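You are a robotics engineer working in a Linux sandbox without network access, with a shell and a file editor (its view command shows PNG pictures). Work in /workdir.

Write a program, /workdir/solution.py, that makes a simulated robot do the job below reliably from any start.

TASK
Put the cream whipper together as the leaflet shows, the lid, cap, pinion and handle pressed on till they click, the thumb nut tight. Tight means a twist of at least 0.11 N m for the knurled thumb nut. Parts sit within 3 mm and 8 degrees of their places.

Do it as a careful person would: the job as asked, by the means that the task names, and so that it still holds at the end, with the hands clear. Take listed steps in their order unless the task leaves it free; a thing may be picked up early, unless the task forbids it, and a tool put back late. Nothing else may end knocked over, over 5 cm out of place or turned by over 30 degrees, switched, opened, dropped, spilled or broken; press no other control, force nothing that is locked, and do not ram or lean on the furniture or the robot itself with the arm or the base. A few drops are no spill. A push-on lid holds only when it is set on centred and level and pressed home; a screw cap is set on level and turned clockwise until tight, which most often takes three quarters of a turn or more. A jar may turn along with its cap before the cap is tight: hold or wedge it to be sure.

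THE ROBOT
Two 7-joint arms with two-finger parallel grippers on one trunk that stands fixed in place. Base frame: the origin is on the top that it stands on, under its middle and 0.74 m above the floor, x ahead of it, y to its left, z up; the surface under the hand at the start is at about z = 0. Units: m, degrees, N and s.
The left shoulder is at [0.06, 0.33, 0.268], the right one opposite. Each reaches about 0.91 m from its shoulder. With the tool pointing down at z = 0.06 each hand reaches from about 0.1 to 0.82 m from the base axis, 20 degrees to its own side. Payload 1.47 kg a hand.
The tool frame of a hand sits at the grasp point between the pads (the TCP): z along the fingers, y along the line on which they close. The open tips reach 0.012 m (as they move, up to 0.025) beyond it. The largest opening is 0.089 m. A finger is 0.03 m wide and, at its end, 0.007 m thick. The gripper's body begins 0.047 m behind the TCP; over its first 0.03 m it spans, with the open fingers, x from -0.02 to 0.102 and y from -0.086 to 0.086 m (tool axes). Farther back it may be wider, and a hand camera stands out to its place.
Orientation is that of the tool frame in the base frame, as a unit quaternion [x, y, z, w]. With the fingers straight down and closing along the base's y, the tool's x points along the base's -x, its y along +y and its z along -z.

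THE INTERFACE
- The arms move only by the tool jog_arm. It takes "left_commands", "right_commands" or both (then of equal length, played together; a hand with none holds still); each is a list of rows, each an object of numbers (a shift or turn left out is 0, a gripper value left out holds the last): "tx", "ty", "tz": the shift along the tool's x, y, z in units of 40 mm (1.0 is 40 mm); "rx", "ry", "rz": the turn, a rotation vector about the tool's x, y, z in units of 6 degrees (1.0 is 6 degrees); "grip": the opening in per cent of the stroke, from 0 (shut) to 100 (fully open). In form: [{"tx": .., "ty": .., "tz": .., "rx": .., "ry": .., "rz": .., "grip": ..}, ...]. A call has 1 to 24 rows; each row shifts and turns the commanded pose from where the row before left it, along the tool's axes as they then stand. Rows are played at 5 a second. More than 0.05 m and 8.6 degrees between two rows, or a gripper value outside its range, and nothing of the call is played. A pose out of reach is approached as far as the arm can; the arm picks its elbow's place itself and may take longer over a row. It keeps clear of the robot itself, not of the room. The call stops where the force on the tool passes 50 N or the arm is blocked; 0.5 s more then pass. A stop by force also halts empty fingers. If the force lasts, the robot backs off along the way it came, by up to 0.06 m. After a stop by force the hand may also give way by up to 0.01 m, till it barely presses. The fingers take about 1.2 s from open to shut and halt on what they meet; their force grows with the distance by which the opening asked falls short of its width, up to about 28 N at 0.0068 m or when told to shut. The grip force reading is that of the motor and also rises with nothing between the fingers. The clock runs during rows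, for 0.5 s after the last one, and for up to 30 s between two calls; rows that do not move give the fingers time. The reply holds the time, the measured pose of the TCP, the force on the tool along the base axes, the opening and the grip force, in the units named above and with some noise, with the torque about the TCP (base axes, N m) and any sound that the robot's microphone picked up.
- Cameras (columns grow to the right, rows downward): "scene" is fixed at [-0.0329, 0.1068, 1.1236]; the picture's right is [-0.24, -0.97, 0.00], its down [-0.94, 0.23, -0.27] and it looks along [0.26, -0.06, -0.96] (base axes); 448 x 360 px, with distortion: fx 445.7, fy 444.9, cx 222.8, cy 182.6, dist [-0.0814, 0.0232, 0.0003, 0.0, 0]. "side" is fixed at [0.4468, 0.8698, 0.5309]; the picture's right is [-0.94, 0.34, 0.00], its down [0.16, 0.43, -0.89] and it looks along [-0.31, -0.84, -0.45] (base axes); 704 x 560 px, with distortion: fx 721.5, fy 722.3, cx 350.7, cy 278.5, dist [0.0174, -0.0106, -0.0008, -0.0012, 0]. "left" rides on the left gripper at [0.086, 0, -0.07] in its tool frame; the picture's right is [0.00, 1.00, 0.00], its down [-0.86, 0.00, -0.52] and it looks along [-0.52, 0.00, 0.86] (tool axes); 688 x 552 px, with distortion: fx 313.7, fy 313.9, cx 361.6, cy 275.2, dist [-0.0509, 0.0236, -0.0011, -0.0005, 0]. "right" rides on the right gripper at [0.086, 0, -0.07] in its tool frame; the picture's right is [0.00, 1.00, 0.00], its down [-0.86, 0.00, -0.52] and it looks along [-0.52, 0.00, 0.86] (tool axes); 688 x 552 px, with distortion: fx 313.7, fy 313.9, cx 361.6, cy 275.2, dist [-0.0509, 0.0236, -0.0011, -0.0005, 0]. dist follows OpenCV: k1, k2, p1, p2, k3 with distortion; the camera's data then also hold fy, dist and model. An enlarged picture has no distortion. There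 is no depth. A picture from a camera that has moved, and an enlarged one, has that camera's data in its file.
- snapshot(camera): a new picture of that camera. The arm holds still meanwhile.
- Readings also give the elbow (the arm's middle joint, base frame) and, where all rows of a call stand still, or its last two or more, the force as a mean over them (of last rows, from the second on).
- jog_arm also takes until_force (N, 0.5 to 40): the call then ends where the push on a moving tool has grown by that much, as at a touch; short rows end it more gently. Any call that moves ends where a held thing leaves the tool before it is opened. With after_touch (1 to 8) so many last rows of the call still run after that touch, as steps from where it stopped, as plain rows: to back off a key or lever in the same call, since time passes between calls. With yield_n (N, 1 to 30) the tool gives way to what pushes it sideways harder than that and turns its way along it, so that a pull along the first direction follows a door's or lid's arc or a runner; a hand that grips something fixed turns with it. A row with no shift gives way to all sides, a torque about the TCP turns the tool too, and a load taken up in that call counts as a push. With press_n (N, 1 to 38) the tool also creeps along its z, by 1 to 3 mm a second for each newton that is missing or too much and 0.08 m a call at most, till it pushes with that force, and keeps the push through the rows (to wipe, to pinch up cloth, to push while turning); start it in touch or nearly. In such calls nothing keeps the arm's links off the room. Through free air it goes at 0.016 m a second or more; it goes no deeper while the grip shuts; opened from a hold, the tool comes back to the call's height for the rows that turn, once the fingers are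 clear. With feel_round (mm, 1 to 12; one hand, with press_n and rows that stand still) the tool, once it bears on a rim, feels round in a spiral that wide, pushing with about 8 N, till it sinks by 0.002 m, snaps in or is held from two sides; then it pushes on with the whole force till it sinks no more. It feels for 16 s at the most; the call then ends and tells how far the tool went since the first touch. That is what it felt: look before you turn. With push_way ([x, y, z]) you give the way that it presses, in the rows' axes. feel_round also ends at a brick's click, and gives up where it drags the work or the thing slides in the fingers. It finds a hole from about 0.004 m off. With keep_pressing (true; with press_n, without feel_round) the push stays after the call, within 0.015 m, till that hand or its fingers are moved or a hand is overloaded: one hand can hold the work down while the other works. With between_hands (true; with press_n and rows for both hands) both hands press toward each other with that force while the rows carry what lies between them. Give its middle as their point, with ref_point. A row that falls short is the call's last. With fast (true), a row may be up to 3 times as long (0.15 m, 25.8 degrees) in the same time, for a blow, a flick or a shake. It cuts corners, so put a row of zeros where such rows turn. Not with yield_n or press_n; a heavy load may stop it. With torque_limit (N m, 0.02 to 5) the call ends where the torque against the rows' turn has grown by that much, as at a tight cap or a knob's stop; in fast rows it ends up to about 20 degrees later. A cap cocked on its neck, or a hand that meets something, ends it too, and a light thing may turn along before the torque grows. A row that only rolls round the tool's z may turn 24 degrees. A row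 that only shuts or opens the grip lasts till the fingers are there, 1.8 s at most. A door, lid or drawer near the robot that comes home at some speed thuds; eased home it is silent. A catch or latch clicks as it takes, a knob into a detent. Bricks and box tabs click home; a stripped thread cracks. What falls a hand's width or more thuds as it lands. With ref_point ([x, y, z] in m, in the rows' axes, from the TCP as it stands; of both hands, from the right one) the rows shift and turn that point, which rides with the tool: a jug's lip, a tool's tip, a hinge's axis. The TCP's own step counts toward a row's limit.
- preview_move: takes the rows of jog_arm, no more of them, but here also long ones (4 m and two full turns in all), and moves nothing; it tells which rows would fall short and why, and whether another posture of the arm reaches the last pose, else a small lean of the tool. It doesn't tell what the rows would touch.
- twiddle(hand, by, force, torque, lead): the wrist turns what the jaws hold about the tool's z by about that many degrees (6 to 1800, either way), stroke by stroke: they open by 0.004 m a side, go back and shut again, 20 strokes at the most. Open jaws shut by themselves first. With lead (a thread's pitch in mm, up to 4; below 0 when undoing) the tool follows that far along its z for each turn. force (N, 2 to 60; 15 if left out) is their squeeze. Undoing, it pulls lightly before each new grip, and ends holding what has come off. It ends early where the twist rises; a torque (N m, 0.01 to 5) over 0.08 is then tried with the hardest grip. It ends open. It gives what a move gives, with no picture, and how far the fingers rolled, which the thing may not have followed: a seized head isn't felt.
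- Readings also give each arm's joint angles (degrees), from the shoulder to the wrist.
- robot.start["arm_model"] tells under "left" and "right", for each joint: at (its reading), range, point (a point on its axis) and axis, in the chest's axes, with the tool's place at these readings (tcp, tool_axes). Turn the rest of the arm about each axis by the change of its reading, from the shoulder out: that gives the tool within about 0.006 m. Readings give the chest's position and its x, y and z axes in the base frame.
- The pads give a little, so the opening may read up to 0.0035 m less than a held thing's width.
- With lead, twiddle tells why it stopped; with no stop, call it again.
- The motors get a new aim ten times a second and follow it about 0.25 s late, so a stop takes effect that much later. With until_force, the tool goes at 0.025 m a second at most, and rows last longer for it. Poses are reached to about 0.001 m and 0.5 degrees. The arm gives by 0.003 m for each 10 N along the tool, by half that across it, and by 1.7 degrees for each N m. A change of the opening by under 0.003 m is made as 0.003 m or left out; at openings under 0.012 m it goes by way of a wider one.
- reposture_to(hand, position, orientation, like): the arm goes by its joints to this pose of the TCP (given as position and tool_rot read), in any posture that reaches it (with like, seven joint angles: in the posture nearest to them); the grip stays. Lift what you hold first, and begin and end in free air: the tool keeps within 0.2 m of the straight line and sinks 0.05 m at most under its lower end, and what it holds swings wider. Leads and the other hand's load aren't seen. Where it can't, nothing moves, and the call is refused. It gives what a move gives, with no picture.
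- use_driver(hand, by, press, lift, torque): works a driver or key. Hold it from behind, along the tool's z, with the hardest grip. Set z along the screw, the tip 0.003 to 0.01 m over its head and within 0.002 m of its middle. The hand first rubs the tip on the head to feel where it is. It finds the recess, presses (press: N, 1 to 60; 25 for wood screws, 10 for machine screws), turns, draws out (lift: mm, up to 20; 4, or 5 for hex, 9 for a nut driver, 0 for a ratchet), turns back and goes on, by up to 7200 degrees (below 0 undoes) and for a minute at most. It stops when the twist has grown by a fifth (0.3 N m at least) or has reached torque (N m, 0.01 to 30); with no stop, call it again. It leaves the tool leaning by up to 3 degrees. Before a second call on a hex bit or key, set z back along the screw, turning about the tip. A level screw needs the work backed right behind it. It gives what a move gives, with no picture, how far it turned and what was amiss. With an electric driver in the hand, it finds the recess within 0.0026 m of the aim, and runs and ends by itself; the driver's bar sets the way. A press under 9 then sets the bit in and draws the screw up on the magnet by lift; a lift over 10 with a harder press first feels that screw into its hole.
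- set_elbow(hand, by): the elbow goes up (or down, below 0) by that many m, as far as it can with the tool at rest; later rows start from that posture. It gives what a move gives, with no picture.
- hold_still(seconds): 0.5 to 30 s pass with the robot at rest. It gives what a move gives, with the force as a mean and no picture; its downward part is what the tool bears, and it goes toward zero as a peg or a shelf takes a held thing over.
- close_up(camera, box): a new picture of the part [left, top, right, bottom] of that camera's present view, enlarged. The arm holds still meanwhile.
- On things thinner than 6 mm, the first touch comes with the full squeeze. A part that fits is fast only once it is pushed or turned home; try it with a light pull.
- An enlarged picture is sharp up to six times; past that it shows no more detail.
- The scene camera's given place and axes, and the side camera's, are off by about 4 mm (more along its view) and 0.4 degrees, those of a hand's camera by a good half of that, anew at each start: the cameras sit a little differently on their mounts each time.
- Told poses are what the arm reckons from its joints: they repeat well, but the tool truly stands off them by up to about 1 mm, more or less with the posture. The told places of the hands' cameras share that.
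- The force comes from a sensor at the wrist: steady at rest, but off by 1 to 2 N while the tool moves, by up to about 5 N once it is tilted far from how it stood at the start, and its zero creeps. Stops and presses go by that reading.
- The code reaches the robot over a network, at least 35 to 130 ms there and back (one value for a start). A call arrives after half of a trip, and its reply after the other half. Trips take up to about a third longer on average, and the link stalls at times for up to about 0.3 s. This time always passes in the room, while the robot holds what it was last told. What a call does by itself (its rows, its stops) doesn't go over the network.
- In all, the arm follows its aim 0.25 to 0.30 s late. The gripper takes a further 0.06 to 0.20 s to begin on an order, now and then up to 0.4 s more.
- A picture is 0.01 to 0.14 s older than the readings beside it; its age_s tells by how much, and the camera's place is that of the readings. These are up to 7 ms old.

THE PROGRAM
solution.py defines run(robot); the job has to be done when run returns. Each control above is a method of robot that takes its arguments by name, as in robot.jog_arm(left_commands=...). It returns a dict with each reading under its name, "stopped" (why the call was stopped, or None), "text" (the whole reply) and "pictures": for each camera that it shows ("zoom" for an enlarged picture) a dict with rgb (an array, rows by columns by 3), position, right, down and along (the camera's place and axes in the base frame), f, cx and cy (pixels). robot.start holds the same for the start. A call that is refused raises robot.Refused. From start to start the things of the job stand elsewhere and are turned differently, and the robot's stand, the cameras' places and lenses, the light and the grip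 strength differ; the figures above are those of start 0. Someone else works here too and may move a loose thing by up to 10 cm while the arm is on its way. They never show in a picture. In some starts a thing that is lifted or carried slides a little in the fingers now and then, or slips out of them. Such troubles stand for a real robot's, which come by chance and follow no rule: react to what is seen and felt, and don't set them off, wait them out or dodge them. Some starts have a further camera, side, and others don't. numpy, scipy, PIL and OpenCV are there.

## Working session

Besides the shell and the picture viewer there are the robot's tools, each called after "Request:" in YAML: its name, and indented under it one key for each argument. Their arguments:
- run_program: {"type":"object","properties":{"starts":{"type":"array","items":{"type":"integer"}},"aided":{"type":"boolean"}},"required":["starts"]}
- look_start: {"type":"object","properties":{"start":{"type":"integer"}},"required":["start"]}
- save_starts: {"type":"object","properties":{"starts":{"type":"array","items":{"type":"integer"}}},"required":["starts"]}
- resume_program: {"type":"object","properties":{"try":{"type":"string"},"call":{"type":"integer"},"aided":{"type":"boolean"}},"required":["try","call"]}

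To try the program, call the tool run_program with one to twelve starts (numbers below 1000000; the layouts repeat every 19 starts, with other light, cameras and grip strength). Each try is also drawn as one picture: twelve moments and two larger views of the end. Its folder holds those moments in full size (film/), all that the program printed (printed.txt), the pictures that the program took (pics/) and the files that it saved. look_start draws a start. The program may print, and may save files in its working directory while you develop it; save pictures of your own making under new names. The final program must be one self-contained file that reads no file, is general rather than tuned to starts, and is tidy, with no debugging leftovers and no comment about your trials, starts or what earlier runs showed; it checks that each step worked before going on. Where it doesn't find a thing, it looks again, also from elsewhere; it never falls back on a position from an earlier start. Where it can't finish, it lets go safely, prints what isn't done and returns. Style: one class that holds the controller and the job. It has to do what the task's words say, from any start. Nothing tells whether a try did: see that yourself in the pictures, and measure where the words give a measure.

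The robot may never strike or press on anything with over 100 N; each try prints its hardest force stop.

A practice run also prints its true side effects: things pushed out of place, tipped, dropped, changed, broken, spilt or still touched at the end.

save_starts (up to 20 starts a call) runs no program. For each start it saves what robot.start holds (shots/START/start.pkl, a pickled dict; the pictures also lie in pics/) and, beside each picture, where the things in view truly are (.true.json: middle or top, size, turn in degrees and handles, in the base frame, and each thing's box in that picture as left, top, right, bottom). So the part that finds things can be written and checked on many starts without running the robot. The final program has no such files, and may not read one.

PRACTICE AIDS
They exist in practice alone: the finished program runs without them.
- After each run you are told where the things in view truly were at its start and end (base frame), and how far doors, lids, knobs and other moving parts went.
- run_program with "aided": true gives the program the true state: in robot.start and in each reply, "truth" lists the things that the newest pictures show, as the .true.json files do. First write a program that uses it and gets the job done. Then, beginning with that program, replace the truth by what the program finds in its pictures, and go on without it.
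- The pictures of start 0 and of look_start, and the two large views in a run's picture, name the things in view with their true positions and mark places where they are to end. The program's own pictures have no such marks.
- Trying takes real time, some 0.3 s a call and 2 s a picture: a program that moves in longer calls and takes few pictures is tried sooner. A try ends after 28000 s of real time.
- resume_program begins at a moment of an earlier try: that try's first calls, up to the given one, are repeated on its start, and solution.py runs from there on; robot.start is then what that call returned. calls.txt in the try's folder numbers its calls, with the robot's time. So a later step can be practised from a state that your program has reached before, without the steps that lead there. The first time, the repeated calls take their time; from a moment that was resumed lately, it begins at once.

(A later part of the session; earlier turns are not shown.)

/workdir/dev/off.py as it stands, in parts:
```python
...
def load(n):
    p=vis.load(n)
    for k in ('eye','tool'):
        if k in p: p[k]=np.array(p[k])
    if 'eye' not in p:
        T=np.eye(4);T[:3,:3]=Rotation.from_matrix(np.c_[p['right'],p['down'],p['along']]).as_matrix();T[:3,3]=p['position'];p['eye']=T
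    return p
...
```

```bash
cd /workdir; cat src/e_move.py src/g_grasp.py
```

```text
    # ------------------------------------------------------------------ moving

    def call(self, control, **arguments):
        reply = getattr(self.robot, control)(**arguments)
        self.state.update(reply)
        self.fast |= any(sound in (reply.get('heard') or '') for sound in ('snap', 'click'))
        if self.held and self.opening(self.held[0]) < self.width(self.held[1]) - .005:
            hand, name, _ = self.held
            self.parts[name], self.held, self.aims[hand] = self.where(name), None, self.tool(hand)
            raise self.Setback(f'the {name} has slipped out of the fingers', name)
        return reply

    def tool(self, hand):
        T = self.pose(self.state[hand + '_position'])
        T[:3, :3] = Rotation.from_quat(self.state[hand + '_tool_rot']).as_matrix()
        return T

    def opening(self, hand):
        return self.state[hand + '_grip_width']

    @staticmethod
    def apart(A, B):
        """The distance and the angle between two poses."""
        turn = Rotation.from_matrix(A[:3, :3].T @ B[:3, :3]).magnitude()
        return np.linalg.norm(A[:3, 3] - B[:3, 3]), np.degrees(turn)

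    def rows(self, A, B, step, turn=8.0):
        """The rows of a straight move from A to B."""
        way, angle = self.apart(A, B)
        count = int(max(way / step, angle / turn)) + 1
        spin = Rotation.from_matrix(A[:3, :3].T @ B[:3, :3]).as_rotvec() / count
        shift = (B[:3, 3] - A[:3, 3]) @ A[:3, :3] / count
        return [dict(zip(('tx', 'ty', 'tz', 'rx', 'ry', 'rz'),
                         np.r_[Rotation.from_rotvec(-i * spin).apply(shift) / .04, np.degrees(spin) / 6].tolist()))
                for i in range(count)]

    def jog(self, hand, rows, **options):
        for i in range(0, len(rows), 24):
            reply = self.call('jog_arm', **{hand + '_commands': rows[i:i + 24]}, **options)
            if reply['stopped']:
                break
        return reply

    def move(self, hand, T, step=.035, via=(), **options):
        """Goes to T in straight lines; tells whether it got there."""
        poses = [self.aims[hand], *via, T]
        reply = self.jog(hand, [row for A, B in zip(poses, poses[1:]) for row in self.rows(A, B, step)], **options)
        way, angle = self.apart(self.tool(hand), T)
        there = not reply['stopped'] and way < .004 and angle < 2
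        self.aims[hand] = T if there else self.tool(hand)
        return there

    def grip(self, hand, opening):
        return self.jog(hand, [{'grip': float(np.clip(opening / self.STROKE * 100, 0, 100))}])

    def in_reach(self, hand, path):
        poses = [self.aims[hand], *path]
        rows = [self.rows(A, B, 9, 999)[0] for A, B in zip(poses, poses[1:])]
        return 'short' not in self.call('preview_move', **{hand + '_commands': rows})['text']

    def carries(self, hand):
        return bool(self.held) and self.held[0] == hand

    def is_clear(self, hand, T, balls):
        """Whether a hand and its load have room to pass through a pose."""
        if self.carries(hand):
            name, P = self.held[1], T @ self.held[2]
            if self.load_gap(name, P, balls) < .015 or self.put(P, self.skins[name])[:, 2].min() < .032:
                return False
        return self.hand_gap(T, self.opening(hand), balls[balls[:, 3] < .018]) > .012

    def level_path(self, hand, T, long_way, bow):
        """Poses from where a hand is to T, at the lower of their heights. They turn the short or the
        long way round, and bow out from the straight line by a vector."""
        here = self.aims[hand]
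        *_, z, w = Rotation.from_matrix(T[:3, :3] @ here[:3, :3].T).as_quat()
        turn = (2 * np.degrees(np.arctan2(z, w)) + 180) % 360 - 180
        turn -= 360 * np.sign(turn) * long_way
        tilt = Rotation.from_matrix((np.linalg.inv(here) @ self.pose(yaw=-turn) @ T)[:3, :3]).as_rotvec()
        way, angle = self.apart(here, T)
        count = min(max((way + 2 * np.linalg.norm(bow)) / .03, angle / 12, abs(turn) / 12), 18)
        path = []
        for k in np.linspace(0, 1, int(count) + 2):
            place = (1 - k) * here[:2, 3] + k * T[:2, 3] + np.sin(k * np.pi) * bow
            P = self.pose((*place, min(here[2, 3], T[2, 3])), k * turn)
            P[:3, :3] = P[:3, :3] @ here[:3, :3] @ Rotation.from_rotvec(k * tilt).as_matrix()
            path.append(P)
        return path

    def path_cost(self, path, balls):
        """A path's length and turn; the stretches where the load is over other things count more."""
        _, name, own = self.held
        places = np.array([self.middle(name, P @ own) for P in path])
        over = np.clip((self.radius(name) + .025 - self.room(places, balls)) / .025, 0, 1)
        turn = sum(self.apart(A, B)[1] for A, B in zip(path, path[1:]))
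        return np.linalg.norm(np.diff(places, axis=0), axis=1) @ (1 + 2 * (over[1:] + over[:-1])) + turn / 600

    def raised(self, hand, path, balls):
        """The path with each pose no higher than it has to be to clear everything."""
        levels = []
        for P in path:
            while not self.is_clear(hand, P, balls) and P[2, 3] < .5:
                P = self.shifted(P, (0, 0, .015))
            levels.append(P[2, 3])
        levels = np.pad(levels, 1)
        return [self.shifted(P, (0, 0, levels[i:i + 3].max() - P[2, 3])) for i, P in enumerate(path)]

    def can_follow(self, hand, path, balls):
        """Whether the arm gets along a path from its present posture, clear of everything."""
        q = np.array([self.state[hand + '_joint angles']])
        for T in path:
            q, reached = self.solve(hand, q, T, 6)
            if (not reached[0] or self.joint_room(hand, q).min() < 2
                    or self.arm_gap(hand, q, self.opening(hand), balls)[0] < 0):
                return False
        return self.in_reach(hand, path)

    def carry(self, hand, T, end):
        """Takes a load to T low over the table and round what lies on it, if the arm can do that and
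        then go on to end."""
        balls, loose = np.vstack([self.obstacles(), self.idle_arm(self.other(hand))]), self.obstacles(self.built)
        a, b = self.aims[hand][:2, 3], T[:2, 3]
        bows = [*np.outer((0, .06, -.06, .12, -.12), self.unit((b - a)[::-1] * [1, -1])),
                .08 * self.unit(np.array([.4, 0]) - (a + b) / 2)]
        paths = [self.level_path(hand, T, long_way, bow) for long_way in (False, True) for bow in bows]
        costs = np.array([self.path_cost(path, loose) for path in paths])  # DEV
        for path in sorted(paths, key=lambda path: self.path_cost(path, loose)):
            chosen = self.path_cost(path, loose)  # DEV
            path = self.raised(hand, path, balls)
            if path[0][2, 3] < .45 and self.can_follow(hand, [*path, T, end], balls):
                print('  carry', self.held[1], np.abs(costs - chosen).argmin(), costs[:6], np.array([P[2, 3] for P in path]))  # DEV
                return self.move(hand, T, .02, path)
        return False

    def reposture(self, hand, T, joints):
        try:
            reply = self.call('reposture_to', hand=hand, position=T[:3, 3].tolist(), like=joints.tolist(),
                              orientation=Rotation.from_matrix(T[:3, :3]).as_quat().tolist())
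        except self.robot.Refused:
            return False
        there = not reply['stopped'] and self.apart(self.tool(hand), T)[0] < .004
        self.aims[hand] = T if there else self.tool(hand)
        return there

    def swing(self, hand, T, joints):
        """Rises, goes by the joints to a posture over T (in three legs if the arc is wide, and not
        at all if it comes near the wall), and comes down to T."""
        balls, here = self.obstacles(), self.aims[hand]
        now = np.array([self.state[hand + '_joint angles']])
        for level in self.travel_height() + np.array([0, .05, .1, .16, .22]):
            over = [self.shifted(P, (0, 0, max(level - P[2, 3], 0))) for P in (here, T)]
            start, end = self.solve(hand, np.vstack([now, joints]), np.array(over), 8)[0]
            q = np.linspace(start, end, 3 * int(np.abs(end - start).max() / 15) + 4)
            arc = self.chain(hand, q)[2]
            if all(self.is_clear(hand, P, balls) for P in arc):
                break
        if over[0][2, 3] > here[2, 3] + .003:
            self.move(hand, over[0])
        if min(map(self.wall_gap, arc)) < min(.015, self.wall_gap(here) - .005):
            print('  wall in the way', hand, here[:3, 3], T[:3, 3], min(map(self.wall_gap, arc)))  # DEV
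            return False
        places, arc[-1] = arc[:, :3, 3], over[1]
        off = np.linalg.norm(places[:, None] - np.linspace(places[0], places[-1], 30), axis=-1).min(1)
        wide = off.max() > .17 or places[:, 2].min() < min(places[[0, -1], 2]) - .04
        leg = len(q) // 3 if wide else len(q) - 1
        return (all(self.reposture(hand, P, angles) for P, angles in zip(arc[leg::leg], q[leg::leg]))
                and (over[1][2, 3] < T[2, 3] + .003 or self.move(hand, T)))

    def roomier(self, T):
        """The pose shifted away from the robot, toward the middle of the table."""
        way = np.array([.33, .6 * T[1, 3], T[2, 3]]) - T[:3, 3]
        return self.shifted(T, self.unit(way) * min(np.linalg.norm(way), .14))

    def travel(self, hand, T, joints):
        """Goes to T; where an end of the way is too cramped for a swing, that bit is done straight."""
        if self.swing(hand, T, joints):
            return True
        for _ in range(3):
            self.move(hand, self.roomier(self.aims[hand]))
            if self.swing(hand, T, joints) or self.swing(hand, self.roomier(T), joints) and self.move(hand, T):
                return True
        return False

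    def park(self, hand):
        """Takes an arm out to its own side."""
        joints = np.array([-75.0, -5, 0, 105, 0, 85, 0])
        T = self.chain(hand, joints[None])[2][0]
        if self.apart(self.tool(hand), T)[0] > .02 and not self.travel(hand, T, joints):
            raise self.Setback(f'the {hand} arm does not get out of the way')

    def approach(self, options, balls=None):
        """Takes a hand to the hovering pose of the best option that the arm can really follow."""
        balls = self.obstacles() if balls is None else balls
        tried = []
        for o in self.ranked(options, balls):
            hand = o['hand']
            alike = [other for other in tried if other['hand'] == hand]
            if len(alike) > 5 or any(d < .02 and a < 25 for d, a in (self.apart(o['tool'], t['tool']) for t in alike)):
                continue
            tried.append(o)
            self.park(self.other(hand))
            self.active = hand
            if self.carries(hand) and self.carry(hand, o['path'][2], o['tool']):
                return o
            if self.travel(hand, o['path'][0], o['joints']) and self.in_reach(hand, o['path'][2::3]):
                if not self.carries(hand) and abs(self.opening(hand) - o['opening']) > .002:
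                    self.grip(hand, o['opening'])
                if self.move(hand, o['path'][2]):
                    return o
        return None

    def other(self, hand):
        return self.HANDS[hand == 'left']

    # ------------------------------------------------------------------ pictures

    def camera_pose(self, pic):
        T = self.pose(pic['position'])
        T[:3, :3] = Rotation.from_matrix(np.c_[pic['right'], pic['down'], pic['along']]).as_matrix()
        return T

    def prepared(self, camera, pic):
        """The picture with its camera's corrected pose and, of a hand's camera, the tool's pose."""
        pic = dict(pic, eye=self.camera_pose(pic))
        if camera in self.HANDS:
            pic.update(tool=pic['eye'] @ np.linalg.inv(self.mounts[camera]), opening=self.opening(camera),
                       eye=pic['eye'] @ self.corrections[camera])
        return pic

    def snapshot(self, camera):
        return self.prepared(camera, self.call('snapshot', camera=camera)['pictures'][camera])

    def close_up(self, hand, things, margin):
        """An enlarged picture of the given parts with a margin round them."""
        lens = dict(self.lenses[hand], eye=self.tool(hand) @ self.mounts[hand] @ self.corrections[hand])
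        pixels, depth = self.project(lens, np.vstack([self.put(T, self.skins[name]) for name, T in things]))
        size = np.array(lens['rgb'].shape[1::-1])
        pad = (margin * lens['f'] / np.maximum(depth, .05))[:, None]
        low, high = np.clip((pixels - pad).min(0), 0, size), np.clip((pixels + pad).max(0), 0, size)
        finest = lens['f'] / max(depth.mean(), .05) / self.DETAIL
        half = size / 2 * np.clip(max(*((high - low) / size), finest), 1 / 5.5, .98)
        centre = np.clip((low + high) / 2, half, size - half)
        box = np.r_[centre - half, centre + half].round().astype(int).tolist()
        return self.prepared(hand, self.call('close_up', camera=hand, box=box)['pictures']['zoom'])

    # ------------------------------------------------------------------ choosing grasps

    def width(self, name):
        return self.GRIPS[name][4] / 1000

    def slide(self, name):
        return self.STEPS[name][2] / 1000

    def holds(self, name, T):
        """Ways for the pads to lie on a part that rests at T, the best first. Each has the part's pose
        in the tool frame (own), the turns about its axis that it allows, and a cost. A big part that is
        propped up is held as if it stood."""
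        if name not in self.SMALL and self.lean(T) < 60:
            T = self.pose(yaw=self.yaw(T))
        else:
            T = self.shifted(T, (0, 0, -self.ground(name, self.bulk(name, T))))
        x, y, low, high, width = np.array(self.GRIPS[name]) / 1000
        line = self.put(T, np.linspace([x, y, low], [x, y, high], 20))
        lying = 30 < self.lean(T) < 150
        if lying:
            facings = self.heading(T) + np.array([0, 180])
        else:
            facings = self.yaw(T) + np.array(self.FACINGS.get(name, (0,)))
        turns = (0,) if name in ('lid', 'wheel') else range(0, 360, 180 if lying else 20)
        grid = np.meshgrid(np.arange(-.016, .0161, .001), [0], np.arange(-.016, .0161, .0005))
        grid = np.stack(grid, -1).reshape(-1, 3)
        found = []
        for facing, tilt in itertools.product(facings, (0, 5, -5, 10, -10, 20, -20, 30, 40, 50, 55, 60)):
            R = self.tool_pose((0, 0, 0), facing, tilt)[:3, :3]
            tips = line[0] + grid @ R.T
            on_pad = (line - tips[:, None]) @ R
            held = ((np.abs(on_pad[..., 0]) < .0145) & (on_pad[..., 2] < .0001)).mean(1)
            corners = tips[:, None] + np.outer([-.015, .015], R[:, 0])
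            above_foot = ((corners - T[:3, 3]) @ T[:3, 2]).min(1)
            deep = np.clip(-on_pad[..., 2].mean(1), 0, .006) if lying else 0
            costs = (2 * (1 - held) + 25 * np.abs(on_pad[..., 0].mean(1)) + 10 * np.abs(grid[:, 2]) - 150 * deep
                     + abs(tilt) / 25)
            costs[(corners[..., 2].min(1) < .0018) | (held * (high - low) < .003)] = np.inf
            clear = above_foot > {'wheel': .0078, 'nut': .008, 'handle': .027, 'dasher': .07}.get(name, .0018)
            i = (costs + 2 * ~clear).argmin()
            if np.isfinite(costs[i]) and (clear[i] or name != 'wheel'):
                tool = self.tool_pose(tips[i], facing, tilt) @ self.pose((0, 0, -self.tip(width)))
                own = np.linalg.inv(tool) @ T
                found.append(dict(own=own, cost=costs[i], turns=turns))
        return sorted(found, key=lambda hold: hold['cost'])

    def takes(self, hand, name, T, hold):
        """Options to take a part that rests at T with that hold."""
        options, opening = [], self.width(name) + .014
        top = self.put(T, self.skins[name])[:, 2].max()
        tips = [(x, y * (opening / 2 + .007), self.tip(opening)) for x in (-.015, .015) for y in (-1, 1)]
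        for turn in hold['turns']:
            own = hold['own'] @ self.pose(yaw=-turn)
            tool = T @ np.linalg.inv(own)
            if self.put(tool, tips)[:, 2].min() > -.001:
                options.append(dict(hand=hand, tool=tool, own=own, opening=opening, cost=0,
                                    back=-tool[:3, 2] * np.clip(top - tool[2, 3] + .045, .05, .09)))
        return options

    def seat(self, name):
        parent, place, _ = self.STEPS[name]
        P = self.parts[parent]
        return self.pose(self.put(P, np.array(place) / 1000), self.yaw(P))

    def crank_cost(self, lid):
        """How much the crank, with the lid at that pose, would be in the way of the later steps."""
        crank, fixed = self.put(lid, [.073, 0, .06]), self.obstacles(self.parts)
        gaps = [(np.linalg.norm(fixed[:, :3] - crank, axis=1) - fixed[:, 3]).min()]
        gaps += [np.linalg.norm(self.parts[name][:2, 3] - crank[:2]) + .04
                 for name in self.parts.keys() & {'nut', 'handle'}]
        return 25 * np.maximum(.2 - np.array(gaps), 0).sum()

    def seatings(self, hand, name, own, play=0):
        """Options to bring a part that lies so in the fingers, give or take some degrees of play,
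        onto its seat. The ring stops short of it, where the inner finger meets the jar's rim."""
        short, hover = self.slide(name) * (name == 'ring'), {'dasher': .1, 'wheel': .085}.get(name, .05)
        if 180 - self.lean(own) + play > (9 if name in ('ring', 'nut') else 30):
            return []
        options = []
        for turn in (0,) if name == 'wheel' else range(0, 360, 20):
            goal = self.seat(name) @ self.pose(yaw=turn)
            cost = self.crank_cost(goal) if name == 'lid' else 0
            options.append(dict(hand=hand, tool=self.shifted(goal, (0, 0, short)) @ np.linalg.inv(own), turn=turn,
                                short=short, opening=self.width(name) + .008, cost=cost,
                                back=np.array([0, 0, self.slide(name) - short + hover])))
        return options

    def layings(self, hand, name, own, P, play=0):
        """Options to leave a part that lies so in the fingers resting at P."""
        lean, opening = self.lean(P), self.width(name) + .012
        lying = 30 < lean < 150
        heading = self.heading(P) if lying else self.yaw(P)
        level = np.linalg.inv(own)[:3, 1]
        roll = np.degrees(np.arctan2(level[0], level[1]))
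        slant, options = self.SLANTS.get(name, 0), []
        for off, turn in itertools.product(range(-slant, slant + 1, 7), (0, 180) if lying else range(0, 360, 30)):
            goal = self.pose(yaw=heading + turn * (not lying), pitch=lean + off) @ self.pose(yaw=roll + turn * lying)
            goal = self.shifted(goal, self.middle(name, P) - self.middle(name, goal))
            goal[2, 3] -= self.put(goal, self.skins[name])[:, 2].min()
            tool = goal @ np.linalg.inv(own)
            tips = self.put(tool, [(x, 0, self.tip(opening)) for x in (-.015, .015)])
            short = max(.001 - tips[:, 2].min(), 0)
            if short < .004 - .0003 * play and 180 - self.lean(tool) + play < 70:
                options.append(dict(hand=hand, tool=self.shifted(tool, (0, 0, short)), goal=goal, short=short, rest=P,
                                    opening=opening, back=np.array([0, 0, .04]), load=(name, own),
                                    cost=abs(off) / 7 + 500 * short + lean / 45))
        return options

    def least_cost(self, options, balls):
        return next(self.ranked(options, balls), {'cost': np.inf})['cost']

    def route(self, name, T, P, balls, failures, enough=3):
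        """The cheapest of the first few hands and holds found that take a part from T to rest at P
        or, without P, to its seat. Those that have failed twice are left out."""
        found = []
        for hold in self.holds(name, T):
            if len(found) >= enough or any(way['cost'] < hold['cost'] + 1.5 for way in found):
                break
            for hand in self.HANDS:
                if sum(hand == h and self.apart(hold['own'], bad)[1] < 15 for h, bad in failures) > 1:
                    continue
                own, cost = hold['own'], hold['cost']
                ends = self.seatings(hand, name, own, 5) if P is None else self.layings(hand, name, own, P, 5)
                for options in sorted([ends, self.takes(hand, name, T, hold)], key=len):
                    cost += self.least_cost(options, balls)
                    if np.isinf(cost):
                        break
                else:
                    found.append(dict(hand=hand, hold=hold, cost=cost))
        return min(found, key=lambda way: way['cost'], default=None)

    @staticmethod
    def room(places, balls):
        """How far places on the table are from anything that stands on it or hangs low over it."""
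        balls = balls[balls[:, 2] < .2]
        balls = np.vstack([balls[balls[:, 3] > 0], balls[balls[:, 3] == 0][::5]])
        return (np.linalg.norm(places[:, None, :2] - balls[:, :2], axis=-1) - balls[:, 3]).min(1)

    def free_places(self, balls):
        """A few places in the middle of the table with the most room round them."""
        places = self.cells[::10, ::10].reshape(-1, 3)
        places = places[(np.abs(places[:, 0] - .32) < .15) & (np.abs(places[:, 1]) < .42)]
        score, found = np.minimum(self.room(places, balls), .16) - .12 * np.abs(places[:, 1]), []
        for _ in range(4):
            found.append(places[score.argmax()])
            score[np.linalg.norm(places - found[-1], axis=1) < .1] = -1
        return found

    def can_take(self, name, T, balls):
        return any(np.isfinite(self.least_cost(self.takes(hand, name, T, hold), balls))
                   for hold in self.holds(name, T) for hand in self.HANDS)

    def plan(self, name, failures):
        """How to take a part, and where to lay it down first if it can't go straight to its seat."""
        T, balls = self.settled(name, self.parts[name]), self.obstacles([name])
        if not self.can_take(name, T, balls):
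            return None, None
        direct = self.route(name, T, None, balls, failures)
        if direct:
            return direct, None
        lean, side = self.lean(T), max(self.RESTS.get(name, (0,)), key=lambda a: 30 < a < 150)
        for rest in [side] if lean > 150 else [0] if lean < 30 else [0, side]:
            for place in self.free_places(balls):
                for yaw in (180, 135, -135, 90, -90, 45, -45, 0) if rest else (0,):
                    P = self.pose(place, yaw) @ self.resting(name, (0, 0, 0), rest)
                    way = (self.route(name, P, self.pose(place) if rest else None, balls, failures, 1)
                           and self.route(name, T, P, balls, failures))
                    if way:
                        return way, P
        return self.plan(name, failures[2:]) if len(failures) > 1 else (None, None)
```

```bash
cd /workdir; cat src/h_handle.py; cat dev/off.py dev/full.py
```

```text
    # ------------------------------------------------------------------ handling the parts

    def failure(self, what, lost=None, times=1):
        """A setback that counts against the present grasp."""
        self.failures += [self.grasp] * times
        return self.Setback(what, lost)

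    def pick(self, name, way):
        """Takes a part off the table and lifts it a little."""
        hand, balls = way['hand'], self.obstacles([name])
        self.grasp = hand, way['hold']['own']
        o = self.approach(self.takes(hand, name, self.parts[name], way['hold']), balls)
        if not o:
            raise self.failure(f'the {hand} hand does not get to the {name}', times=2)
        if not self.measure(hand, name):
            self.unclear += 1
            raise self.failure(f'the {name} is not where it was', name)
        self.unclear = 0
        T = self.parts[name] @ np.linalg.inv(o['own'])
        if abs(self.lean(T) - self.lean(o['tool'])) > 15 or self.hand_gap(T, o['opening'], balls) < 0:
            raise self.failure(f'the {name} needs another grasp')
        self.move(hand, self.shifted(T, o['back'] * .7))
        if not self.move(hand, T, step=.004, until_force=6) and self.apart(self.tool(hand), T)[0] > .002:
            self.tell(hand, 'met')  # DEV
            raise self.failure(f'the fingers do not get round the {name}', name)
        off = np.linalg.inv(self.tool(hand)) @ T
        self.grip(hand, 0)
        self.tell(hand, f'gripped {name} off {off[:3, 3] * 1000} tilt {180 - self.lean(T):.0f}')  # DEV
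        if not -.004 < self.opening(hand) - self.width(name) < .002:
            raise self.failure(f'the fingers missed the {name}', name)
        del self.parts[name]
        self.held = hand, name, self.shifted(o['own'], off[:3, 3] * [1, 0, 1])
        self.move(hand, self.shifted(self.aims[hand], (0, 0, .006)), step=.004)
        self.move(hand, self.shifted(T, o['back'] * .6 + [0, 0, .01]), step=.01)
        self.check_load()

    def check_load(self):
        if not self.measure_load():
            raise self.failure(f'the {self.held[1]} lies badly in the fingers', self.held[1])

    def rise(self, hand, by, step=.035):
        self.move(hand, self.shifted(self.aims[hand], (0, 0, by)), step)

    def withdraw(self, hand):
        """Takes a hand up and off whatever it touches."""
        self.rise(hand, .02, .006)
        self.aims[hand] = self.tool(hand)
        self.rise(hand, .04)

    def let_go(self):
        hand, name, _ = self.held
        self.parts[name], self.held = self.where(name), None
        self.grip(hand, self.width(name) + .009)
        self.withdraw(hand)

    def lower(self, hand, T, force):
        """Comes down to a little under T, or till it bears; gives the height above T."""
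        self.move(hand, self.shifted(T, (0, 0, -.002)), step=.0025, until_force=force)
        return self.tool(hand)[2, 3] - T[2, 3]

    def push(self, hand, force, rows=7, way=(0, 0, -1), **options):
        """Presses down with a force; gives how far the tool sank."""
        before = self.tool(hand)
        self.jog(hand, [{}] * rows, press_n=force, push_way=(way @ before[:3, :3]).tolist(), **options)
        self.aims[hand] = self.tool(hand)
        return before[2, 3] - self.tool(hand)[2, 3]

    def lay_down(self, poses):
        """Leaves the carried part resting at about one of the poses; tells whether the hand got there."""
        hand, name, own = self.held
        o = self.approach([o for P in poses for o in self.layings(hand, name, own, P)])
        if not o:
            return False
        gap = .01 if self.measure_load() else .035
        T = self.shifted(o['goal'], (0, 0, o['short'])) @ np.linalg.inv(self.held[2])
        self.move(hand, self.shifted(T, (0, 0, gap)), step=.01)
        self.lower(hand, T, 3)
        self.tell(hand, f'laid {name} short {o["short"]:.4f} lean {self.lean(o["goal"]):.0f} tilt {180 - self.lean(T):.0f}')  # DEV
        self.let_go()
        P = o['rest']
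        self.parts[name] = P if self.lean(P) > 30 else self.pose(P[:3, 3], self.yaw(o['goal']))
        return True

    def push_cost(self, name, ahead):
        """How bad it would be to push a loose part that way. It may shove other loose parts, at a
        cost, but nothing else."""
        T, balls = self.parts[name], self.obstacles([name])
        fixed = self.obstacles(self.parts.keys() - {*self.built, self.placed})
        points = self.put(T, self.skins[name])
        middle, points = points.mean(0) * [1, 1, 0], points[::len(points) // 80 + 1]
        on_any, on_fixed = (np.array([(self.room(points + k * ahead, some) < .008).mean() for k in (0, .02, .04, .07)])
                            for some in (balls, fixed))
        if on_fixed.max() > on_fixed[0]:
            return np.inf
        return (15 * (on_any.max() - on_any[0] + on_any[-1]) + 1.5 * sum(ahead @ way > .85 for way in self.nudges)
                - 40 * min(self.room((middle + .07 * ahead)[None], balls)[0], .12)
                - 15 * ahead @ (self.roomier(self.pose(middle))[:3, 3] - middle)
                - 4 * self.can_take(name, self.shifted(T, .06 * ahead), balls))

    def nudge(self, name):
        """Pushes a loose part with the shut fingers toward a place where it can be taken: at its foot
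        or, if something is in the way there, higher up."""
        points, balls = self.put(self.parts[name], self.skins[name]), self.obstacles([name])
        top = points[:, 2].max()
        floors = [z for z in (.002, .018, .045, .07) if z < max(top - .01, .005)]
        stances = [*itertools.product((90, -90), (0, -20, 20, 45), [.014]), (0, 0, .022), (180, 0, .022),
                   (0, -20, .028), (180, 25, .03)]
        options = []
        for bearing in range(7 * self.cramped % 20, 360, 20):
            axes = self.pose(yaw=bearing)[:3, :3]
            cost = self.push_cost(name, axes[:, 0])
            for floor, shift in itertools.product(floors, (0, .008, -.008)) if cost < np.inf else ():
                upper = points[points[:, 2] > floor] @ axes
                line = upper[:, 1].mean() + shift
                rear = upper[np.abs(upper[:, 1] - line) < .02, 0].min(initial=upper[:, 0].mean())
                for side, tilt, gap in stances:
                    tip = axes @ [rear - gap, line, floor + .0155 * np.sin(np.radians(abs(tilt)))]
                    tool = self.tool_pose(tip, bearing + side, tilt) @ self.pose((0, 0, -self.tip(0)))
                    if tip[2] < top - .0015 and all(self.hand_gap(self.shifted(tool, k * axes[:, 0]), 0, balls) > .001
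                                                    for k in (.04, .07)):
                        options += [dict(hand=hand, tool=tool, opening=0, back=np.array([0, 0, .05]), ahead=axes[:, 0],
                                         cost=cost + abs(tilt) / 40 + 50 * abs(shift) + 100 * floor)
                                    for hand in self.HANDS]
        o = self.approach(options)
        if o:
            self.nudges.append(o['ahead'])
            print('  nudge', o['hand'], o['ahead'], o['tool'][:3, 3] * 1000, round(180 - self.lean(o['tool'])), round(o['cost'], 1))  # DEV
            if self.move(o['hand'], o['tool'], step=.004, until_force=4):
                self.move(o['hand'], self.shifted(o['tool'], .07 * o['ahead']), step=.004, until_force=4)

    def fetch(self, name):
        """Gets a part into a hand so that it can go to its seat, laying it down on the way if need be."""
        if self.unclear > 2:
            self.unclear = 1
            self.nudge(name)
            raise self.Setback(f'the {name} does not rest properly', name)
        for _ in range(4):
            way, P = self.plan(name, self.failures)
            if not way:
                self.cramped += 1
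                if self.cramped > 1:
                    self.nudge(name)
                raise self.Setback(f'there is no room to take the {name}', name)
            self.pick(name, way)
            if P is None:
                return
            if not self.lay_down([P]):
                raise self.failure(f'the {way["hand"]} hand does not get to a place for the {name}', name)
        raise self.Setback(f'the {name} does not get into a useful grasp')

    # ------------------------------------------------------------------ putting a part in its place

    def line_up(self):
        """Brings the carried part just over its pin; gives the pose that it will have on its seat."""
        hand, name, _ = self.held
        for _ in range(3):
            o = self.approach(self.seatings(hand, name, self.held[2]))
            if not o:
                as_planned = abs(self.held[2][2, 3] - self.grasp[1][2, 3]) < .003
                raise self.failure(f'the {hand} hand does not get the {name} to its place', name, 1 + as_planned)
            self.check_load()
            self.check_whipper(hand)

            def over(gap):
                goal = self.seat(name) @ self.pose(yaw=o['turn'])
                return self.shifted(goal, (0, 0, self.slide(name) + gap)) @ np.linalg.inv(self.held[2])

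            way, angle = self.apart(over(o['short'] - self.slide(name)), o['tool'])
            if way < .008 and angle < 7 and self.move(hand, over(.014), step=.005, until_force=6):
                self.check_load()
                if name != 'wheel':
                    self.measure_pin(hand, name)
                self.move(hand, over(.0035), step=.004)
                self.miss(name, self.seat(name), 'lined up')  # DEV
                return self.seat(name) @ self.pose(yaw=o['turn'])
        raise self.failure(f'the {name} does not come into line with its place', name)

    def slide_on(self):
        """Sets the carried part on its pin or neck, as far as it goes under a light push."""
        hand, name, _ = self.held
        goal = self.line_up()
        T = self.shifted(goal, (0, 0, self.THREAD * (name == 'nut'))) @ np.linalg.inv(self.held[2])
        left, feel = self.lower(hand, T, 5), self.misses > 0
        self.miss(name, goal, 'touch')  # DEV
        if name == 'ring':
            return goal
        for _ in range(8):
            if left < .0025:
                break
            sunk = self.push(hand, 7, 10, yield_n=1.5)
            self.miss(name, goal, 'pushed')  # DEV
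            if sunk < .0005 and left > .004 and feel:
                sunk, feel = self.push(hand, 9, feel_round=2.5), False
                self.miss(name, goal, 'felt')  # DEV
            left = self.tool(hand)[2, 3] - T[2, 3]
            if sunk < .0005:
                break
        if left > .004:
            self.misses += 1
            raise self.Setback(f'the {name} does not go on', name if self.misses % 3 == 0 else None)
        return goal

    def press(self, name, top, yaws, opening):
        """Presses the fingertips on a place: lightly or, on a part that is to click, ever harder."""
        above = self.slide(name) + .004
        o = self.approach([dict(hand=hand, tool=self.tool_pose(top + [0, 0, self.tip(opening) + .003], yaw),
                                opening=opening, back=np.array([0, 0, above + .015]), cost=2 * (hand != self.active))
                           for hand in self.HANDS for yaw in yaws], self.obstacles([name]))
        if not o:
            return
        hand, T = o['hand'], self.shifted(o['tool'], (0, 0, -.003))
        self.move(hand, self.shifted(T, (0, 0, above)), step=.01)
        self.lower(hand, T, 3)
        for force in (8, 14, 20, 26, 32, 38) if name in self.CLICKS else (8, 12):
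            if not self.fast and self.tool(hand)[2, 3] > T[2, 3] - .004:
                self.push(hand, force, yield_n=2)
                self.tell(hand, f'pressed {force} left {(self.tool(hand)[2, 3] - T[2, 3]) * 1000:.1f} side {(self.tool(hand) - T)[:2, 3] * 1000}')  # DEV
        self.withdraw(hand)

    def press_home(self, name):
        """Presses a part onto its seat: the ring all round, the others at their middle."""
        seat = self.seat(name)
        if name == 'ring':
            for bearing in (0, 120, 240):
                self.press(name, self.put(self.pose(seat[:3, 3], bearing), [.057, 0, self.height(name)]),
                           (bearing - 90, bearing + 90), 0)
        else:
            level, opening = np.array(self.SHOULDERS[name]) / 1000 if name in self.SHOULDERS else (self.height(name), 0)
            self.press(name, self.put(seat, [0, 0, level]), range(0, 360, 20), opening)

    def on_nut(self, yaw):
        """The tool's pose with the pads beside the nut's knurl and their tips clear of the crank pin."""
        return self.tool_pose(self.put(self.seat('nut'), [0, 0, .0098 + self.tip(self.width('nut'))]), yaw)

    def screw_down(self, hand):
        """Runs the nut, which lies between the fingers, down its stud till it is tight. Every few
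        strokes the tool is set back on the stud's axis."""
        for _ in range(10):
            reply = self.call('twiddle', hand=hand, by=500, lead=self.PITCH, torque=self.TWIST, force=20)
            self.aims[hand] = self.tool(hand)
            self.tell(hand, f'twiddled {(self.tool(hand)[:3, 3] - self.seat("nut")[:3, 3]) * 1000} tilt {180 - self.lean(self.tool(hand)):.1f}')  # DEV
            if reply['stopped']:
                break
            self.measure_whipper(hand)
            self.move(hand, self.on_nut(self.yaw(self.tool(hand)) + 180), step=.003)
        self.fast = 'twist' in (reply['stopped'] or '')
        self.withdraw(hand)

    def tighten(self):
        """Goes back to the nut on its stud and screws it down."""
        o = self.approach([dict(hand=hand, tool=self.on_nut(yaw), opening=self.width('nut') + .014,
                                back=np.array([0, 0, .05]), cost=0)
                           for hand in self.HANDS for yaw in range(0, 360, 20)], self.obstacles(['nut']))
        if o and self.move(o['hand'], o['tool'], step=.004, until_force=6):
            self.screw_down(o['hand'])

    def check_whipper(self, hand):
        if not self.measure_whipper(hand):
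            raise self.Setback('the jar is not where it was', 'jar')

    def set_crank(self):
        """Turns the wheel, by closing the fingers on its pin or handle, till that points outward."""
        level, width = (.038, .021) if len(self.crank()) > 1 else (.012, .007)
        for _ in range(7):
            off = self.yaw(np.linalg.inv(self.seat('wheel')) @ self.parts['wheel'])
            print('  crank off', off)  # DEV
            if abs(off) < 4:
                return
            goal = self.parts['wheel'] @ self.pose(yaw=-np.clip(off, -30, 30))
            place = self.put(goal, [.029, 0, level + self.tip(width)])
            o = self.approach([dict(hand=hand, tool=self.tool_pose(place, self.yaw(goal) + side + turn),
                                    opening=width + .038, back=np.array([0, 0, .05]), cost=abs(turn) / 20)
                               for hand in self.HANDS for side in (0, 180) for turn in (0, 20, -20)])
            if not o:
                break
            if self.move(o['hand'], o['tool'], step=.004, until_force=4):
                self.grip(o['hand'], width)
                self.grip(o['hand'], width + .014)
            self.withdraw(o['hand'])
            self.check_whipper(o['hand'])
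        print('The crank does not point outward.')

    def height_on_pin(self, name):
        """Measures the whipper and the part that was put on it. Gives how high that stands over its
        seat, without bound if it isn't upright on its pin."""
        hand = self.active
        self.check_whipper(hand)
        goal = self.parts[name]
        pic = self.close_up(hand, [(name, goal)], .012)
        searches = [(.003, (0,), (0, 1)), (.009, (0,), (0, 2))] + [(0, range(0, 90, 5), (0, 1))] * (name == 'dasher')
        T, share = self.fit(pic, [(name, goal)], [1, 1, 2, 2, 2, 5 * (name in self.PERIODS)], searches)
        self.note('seated', pic, [(name, T)], share)  # DEV
        print('  seated off', (T - goal)[:3, 3] * 1000, 'yaw', self.yaw(np.linalg.inv(self.seat(name)) @ T))  # DEV
        off = (T - goal)[:3, 3]
        if share < .52 or np.hypot(*off[:2]) > .0027 or off[2] < -.006 or self.lean(T) > (7 if self.fast else 4):
            return np.inf
        if name == 'dasher':
            self.parts[name] = self.pose(goal[:3, 3], self.yaw(T))
        return abs(off[2])
# offline access to the class
import sys,glob,json,pickle,numpy as np,cv2
sys.path.insert(0,'/workdir/dev')
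import vis
from scipy.spatial.transform import Rotation
np.set_printoptions(precision=2,suppress=True,linewidth=200)
ns={}
src=''.join(open(f).read() for f in sorted(glob.glob('/workdir/src/*.py')))
open('/tmp/whip.py','w').write(src)
exec(compile(src,'/tmp/whip.py','exec'),ns)
Whipper=ns['Whipper']
W=Whipper.__new__(Whipper)
def load(n):
    p=vis.load(n)
    for k in ('eye','tool'):
        if k in p: p[k]=np.array(p[k])
    if 'eye' not in p:
        T=np.eye(4);T[:3,:3]=Rotation.from_matrix(np.c_[p['right'],p['down'],p['along']]).as_matrix();T[:3,3]=p['position'];p['eye']=T
    return p
def overlay(pic,things,others=(),scale=1,crop=False,text=''):
    im=cv2.resize(pic['rgb'][...,::-1].copy(),None,fx=scale,fy=scale,interpolation=cv2.INTER_CUBIC)
    P,t=W.outline(pic,things,others)
    if len(P):
        q,n=W.in_picture(pic,P,t); o,c=W.edge_offsets(pic,q,n,3)
        for a,oo,cc in zip(q,o,c):
            col=(0,255,0) if cc>.5 and abs(oo)<2 else (255,0,255)
            cv2.circle(im,tuple(np.round(((a+.5)*scale-.5)*16).astype(int)),14,col,-1,cv2.LINE_AA,4)
        if crop:
            a=np.maximum((q.min(0)-20)*scale,0).astype(int);b=((q.max(0)+20)*scale).astype(int); im=im[a[1]:b[1],a[0]:b[0]].copy()
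    im=cv2.rotate(im,cv2.ROTATE_180)
    cv2.putText(im,text,(3,14),0,.45,(0,255,255),1)
    return im
def truth(s):
    T={}
    for f in glob.glob(f'/workdir/shots/{s%19}/pics/*.true.json'):
        for t in json.load(open(f))['things']: T[t['name'].split()[-1]]=t
    return T
class Fake:
    Refused=Exception
    def __init__(s,n): s.start=pickle.load(open(f'/workdir/shots/{n}/start.pkl','rb'))
def world(n):
    w=Whipper(Fake(n))
    for k,t in truth(n).items():
        if k in w.TURNED and k not in ('bowl',):
            w.parts[k]=w.pose([*t['centre'][:2],0],t['yaw'])
            if t['tilt']>20: w.parts[k]=w.pose(t['centre'],t['yaw'],t['tilt'])@w.pose([0,0,-w.height(k)/2])
        elif k=='leaflet':
            w.leaflets=[w.pose([*t['centre'][:2],0],t['yaw']+90)]
    return w
def state(path):
    w=Whipper.__new__(Whipper); w.leaflets=[]; w.__dict__.update(pickle.load(open('/workdir/runs/'+path+'.pkl','rb')))
    w.skins={n:w.skin(n) for n in w.TURNED}
    w.cells=np.stack(np.meshgrid(np.arange(-.1,.75,w.CELL),np.arange(-.64,.68,w.CELL),[0]),-1)[:,:,0]
    return w
def run(robot):
    w = Dev(robot)
    w.assemble()
    w.dump('end')
```

```bash
cd /workdir; ls runs/050_start315 | head -40; ls runs/050_start315/*/ | grep -E "k09[5-9]|k10[0-9]" ; grep -n -E "on whipper|measure|Setback|identify" runs/050_start315/log.txt | tail -40
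```

```text
calls.txt
film
film.png
k001_identify_ring.json
k001_identify_ring.png
k002_identify_dasher.json
k002_identify_dasher.png
k003_identify_bowl.json
k003_identify_bowl.png
k004_identify_bowl.json
k004_identify_bowl.png
k005_identify_bowl.json
k005_identify_bowl.png
k006_identify_wheel.json
k006_identify_wheel.png
k007_identify_wheel.json
k007_identify_wheel.png
k008_identify_bowl.json
k008_identify_bowl.png
k009_identify_jar.json
k009_identify_jar.png
k010_identify_jar.json
k010_identify_jar.png
k011_identify_spacer.json
k011_identify_spacer.png
k012_identify_nut.json
k012_identify_nut.png
k013_identify_nut.json
k013_identify_nut.png
k014_identify_nut.json
k014_identify_nut.png
k015_identify_spacer.json
k015_identify_spacer.png
k016_identify_spacer.json
k016_identify_spacer.png
k017_identify_handle.json
k017_identify_handle.png
k018_identify_cap.json
k018_identify_cap.png
k019_identify_cap.json
114:k062_identify_nut s46 at [  96.81 -131.09   12.91] lean 90.0 yaw 25.4
115:k063_identify_nut s26 at [  90.32 -124.92   14.59] lean 180.0 yaw -90.0
118:k064_identify_bowl s95 at [ 632.64 -506.85   -2.9 ] lean 0.1 yaw 90.0
136:k077_measure_dasher s90 at [302.53 175.68  -0.03] lean 0.1 yaw 85.7 ERR [ 0.57  1.54 -0.53] tilt 0
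155:k085_measure_ring s92 at [227.06 322.26   0.4 ] lean 0.0 yaw 90.0 ERR [-0.94  0.26 -0.35] tilt 0
163:Setback: the ring was let go.
174:k091_identify_ring s87 at [127.46  57.12 101.34] lean 7.6 yaw 90.4
175:on whipper ring [0.13 0.06 0.  ] 0.87
178:k092_measure_ring s84 at [127.48  57.24 101.89] lean 7.6 yaw 90.4 ERR [-0.19  0.97 -0.89] tilt 8
186:Setback: the ring was let go.
197:k098_identify_ring s85 at [120.83  62.85 102.84] lean 0.0 yaw 90.0
198:on whipper ring [0.12 0.06 0.  ] 0.85
201:k099_measure_ring s36 at [126.48  62.31 102.84] lean 0.0 yaw 90.0 ERR [ 6.48  0.31 -1.91] tilt 12
202:Setback: the ring is not where it was.
213:k102_identify_ring s85 at [120.59  62.74 103.07] lean 0.0 yaw 90.0
214:on whipper ring [0.12 0.06 0.  ] 0.85
217:k103_measure_ring s35 at [126.05  61.59 103.08] lean 0.0 yaw 90.0 ERR [ 6.05 -0.41 -1.67] tilt 12
218:Setback: the ring is not where it was.
229:k106_identify_ring s85 at [120.52  63.05 102.85] lean 0.0 yaw 90.0
230:on whipper ring [0.12 0.06 0.  ] 0.85
233:k107_measure_ring s37 at [122.08  57.75 102.78] lean 0.0 yaw 90.0 ERR [ 2.08 -4.25 -1.97] tilt 12
234:Setback: the ring is not where it was.
245:k110_identify_ring s83 at [120.9   62.62 102.57] lean 0.0 yaw 90.0
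246:on whipper ring [0.12 0.06 0.  ] 0.83
249:Setback: the ring does not rest properly.
260:k113_identify_ring s85 at [120.64  62.95 102.98] lean 0.0 yaw 90.0
261:on whipper ring [0.12 0.06 0.  ] 0.85
264:k114_measure_ring s36 at [122.24  57.73 102.8 ] lean 0.0 yaw 90.0 ERR [ 2.24 -4.27 -1.95] tilt 12
265:Setback: the ring is not where it was.
276:k117_identify_ring s85 at [120.7   62.79 102.95] lean 0.0 yaw 90.0
277:on whipper ring [0.12 0.06 0.  ] 0.85
280:k118_measure_ring s37 at [123.33  55.74 102.8 ] lean 0.0 yaw 90.0 ERR [ 3.33 -6.26 -1.95] tilt 12
281:Setback: the ring is not where it was.
292:k121_identify_ring s85 at [120.62  62.82 102.93] lean 0.0 yaw 90.0
293:on whipper ring [0.12 0.06 0.  ] 0.85
296:Setback: the ring does not rest properly.
307:k124_identify_ring s84 at [120.58  62.85 102.77] lean 0.0 yaw 90.0
308:on whipper ring [0.12 0.06 0.  ] 0.84
311:k125_measure_ring s36 at [122.8   55.97 102.63] lean 0.0 yaw 90.0 ERR [ 2.8  -6.03 -2.12] tilt 12
312:Setback: the ring is not where it was.
```

```bash
cd /workdir; . dev/env; cat dev/t_ring4.py; ls runs/050_start315/*.pkl; python3 -c "
import json;d=json.load(open('runs/050_start315/k099_measure_ring.json'));print(d.keys())"; sed -n 1,200p dev/tail.py | head -80
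```

```text
from off import *
import re, time
from multiprocessing import Pool
w = state('043_start215/state_end'); w.held = None
def one(x):
    f, line = x
    p = load(f); name, T = p['things'][0]; T = np.array(T); w.parts = {n: np.array(P) for n, P in p['others']}
    t = time.time(); P, s = w.fit_propped(p, name, T, p['share'])
    m = re.search(r'ERR \[(.*?)\] tilt (\d+)', line)
    err = np.array(m[1].split(), float) + (w.middle(name, P) - w.middle(name, T)) * 1000 if m else ''
    return f"{f[14:-4]} {p['share']:.2f}->{s:.2f} lean {w.lean(P):.0f} at {w.middle(name, P) * 1000} true {m and m[2]} err {err} {time.time() - t:.0f}s"
jobs = []
for d in sorted(glob.glob('/workdir/runs/04[23]*')) + sorted(glob.glob('/workdir/runs/03[01]*')):
    for line in open(d + '/log.txt'):
        m = re.match(r'(k\d+_measure_(ring)) s(\d+) .*lean ([\d.]+)', line)
        if m and int(m[3]) < 75: jobs.append((f'{d}/{m[1]}.png', line))
cv2.setNumThreads(1)
print('\n'.join(Pool(2).map(one, jobs, 1)))
runs/050_start315/state_c2_1.pkl
runs/050_start315/state_c2_2.pkl
runs/050_start315/state_c2_3.pkl
runs/050_start315/state_c2_4.pkl
runs/050_start315/state_c2_5.pkl
runs/050_start315/state_c2_6.pkl
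runs/050_start315/state_c2_7.pkl
runs/050_start315/state_c2_8.pkl
runs/050_start315/state_dasher.pkl
runs/050_start315/state_end.pkl
runs/050_start315/state_ring.pkl
dict_keys(['position', 'right', 'down', 'along', 'f', 'cx', 'cy', 'age_s', 'eye', 'tool', 'opening', 'things', 'share', 'others'])


import json, time
np.set_printoptions(precision=2, suppress=True, linewidth=200)
class Dev(Whipper):
    count = 0
    def keep(self, pic, tag='', **extra):
        self.count += 1
        name = 'k%03d_%s' % (self.count, tag)
        cv2.imwrite(name + '.png', pic['rgb'][..., ::-1])
        d = {k: v for k, v in {**pic, **extra}.items() if k != 'rgb' and isinstance(k, str)}
        json.dump(d, open(name + '.json', 'w'), default=lambda v: v.tolist())
        return name
    def from_truth(self):
        for t in self.robot.start['truth']:
            n = t['name'].split()[-1]
            if n in self.TURNED:
                self.parts[n] = self.pose([*t['centre'][:2], 0], t['yaw'])
                if t['tilt'] > 20:
                    self.parts[n] = self.pose(t['centre'], t['yaw'], t['tilt']) @ self.pose([0, 0, -self.height(n) / 2])
            elif n == 'leaflet':
                u, v = np.meshgrid(np.linspace(-.21, .21, 22), np.linspace(0, 1, 17))
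                P = self.put(self.pose([*t['centre'][:2], 0], t['yaw']), np.c_[u.ravel(), (v.ravel() - .5) * .193, v.ravel() * .265])
                self.scenery['leaflet'] = np.c_[P, np.full(len(P), .014)]
    def note(self, tag, pic, things, share, colour=None):
        n, T = things[0]
        name = self.keep(pic, tag + '_' + n, things=things, share=share, others=self.in_view([n for n, _ in things]))
        line = f'{name} s{100 * share:.0f} at {T[:3, 3] * 1000} lean {self.lean(T):.1f} yaw {self.yaw(T):.1f}'
        if tag == 'load':
            a, b = self.held[2], np.linalg.inv(pic['tool']) @ T
            line += f' own {b[:3, 3] * 1000} change {(b[:3, 3] - a[:3, 3]) * 1000} rot {np.degrees(Rotation.from_matrix(b[:3, :3] @ a[:3, :3].T).as_rotvec())}'
        for t in self.state.get('truth', []):
            if t['name'].split()[-1] == n and tag != 'identify':
                line += f' ERR {(self.middle(n, T) - t["centre"]) * 1000} tilt {t["tilt"]}'
        print(line)
    def tell(self, hand, tag=''):
        s = self.state
        print(' ', tag, hand[0], 't', s['t'], 'F', s[hand + '_wrist_force'], 'M', s[hand + '_ft_torque'], 'w', s[hand + '_grip_width'])
    def miss(self, name, goal, tag):
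        hand = self.held[0]
        self.tell(hand, f'{tag} {name} miss {(self.where(name)[:3, 3] - goal[:3, 3]) * 1000} aim-off {(self.tool(hand) - self.aims[hand])[:3, 3] * 1000} tilt {180 - self.lean(self.tool(hand)):.0f}')
    calls = 0
    def call(self, control, **arguments):
        self.calls += 1
        try:
            reply = super().call(control, **arguments)
        except self.robot.Refused as e:
            print('REFUSED', self.calls, control, np.round(self.state[arguments.get('hand', 'left') + '_joint angles']), {k: np.round(v, 3) if k in ('position', 'like', 'orientation') else v for k, v in arguments.items() if 'commands' not in k}, e)
            raise
        except self.Setback:
            print('   SLIP', self.calls, control, self.state['t'], 'at', self.tool(self.active)[:3, 3] * 1000, self.state.get('heard'))
            raise
        if control == 'reposture_to':
            q = np.array(reply[arguments['hand'] + '_joint angles'])
            if np.abs(q - arguments['like']).max() > 25 or q[5] < 0: print('   POSTURE', self.calls, arguments['hand'], q.round(), np.round(arguments['like']))
        seen = self.__dict__.setdefault('seen', {})
        for t in reply.get('truth') or []:
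            n, c = t['name'].split()[-1], np.array(t['centre'])
            if n in seen and n != 'paddle' and np.linalg.norm(seen[n] - c) > .004 and n not in (self.placed, *(self.held or ())[1:2], *self.built[1:]):
                print('   TRUTH', n, seen[n] * 1000, '->', c * 1000, 'tilt', t['tilt'], 'call', self.calls)
            seen[n] = c
        extra = [l for l in reply['text'].split('\n') if l and not l.startswith(('stops so far', 'head pan', 'left_', 'right_', 'chest', 't:', 'left joints', 'right joints'))]
        extra = [l.split('; the commanded pose now')[0].replace('the force on the tool changed by as much as was asked', 'touch') for l in extra]
        if control == 'preview_move': extra = [l[:200] for l in extra if 'short' in l]
        if control not in ('snapshot', 'close_up') and (reply.get('stopped') or extra): print('   >', self.calls, control, self.state['t'], extra)
        return reply
    def dump(self, tag):
        import pickle
        pickle.dump({k: v for k, v in self.__dict__.items() if k not in ('robot', 'state', 'cells', 'skins')}, open(f'state_{tag}.pkl', 'wb'))
        print('== dump', tag, 'call', self.calls, 't', self.state['t'], 'cpu', round(time.process_time()))
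def resumed(robot, path):
    import pickle
    w = Dev.__new__(Dev); w.__dict__.update(pickle.load(open('/workdir/runs/' + path + '.pkl', 'rb')))
    w.robot, w.state = robot, dict(robot.start)
    w.failures = []; w.nudges = []; w.unclear = 0
    if 'leaflets' not in w.__dict__: w.leaflets = [w.leaflet]
    w.skins = {name: w.skin(name) for name in w.TURNED}
    w.cells = np.stack(np.meshgrid(np.arange(-.1, .75, w.CELL), np.arange(-.64, .68, w.CELL), [0]), -1)[:, :, 0]
    return w
import sys
```

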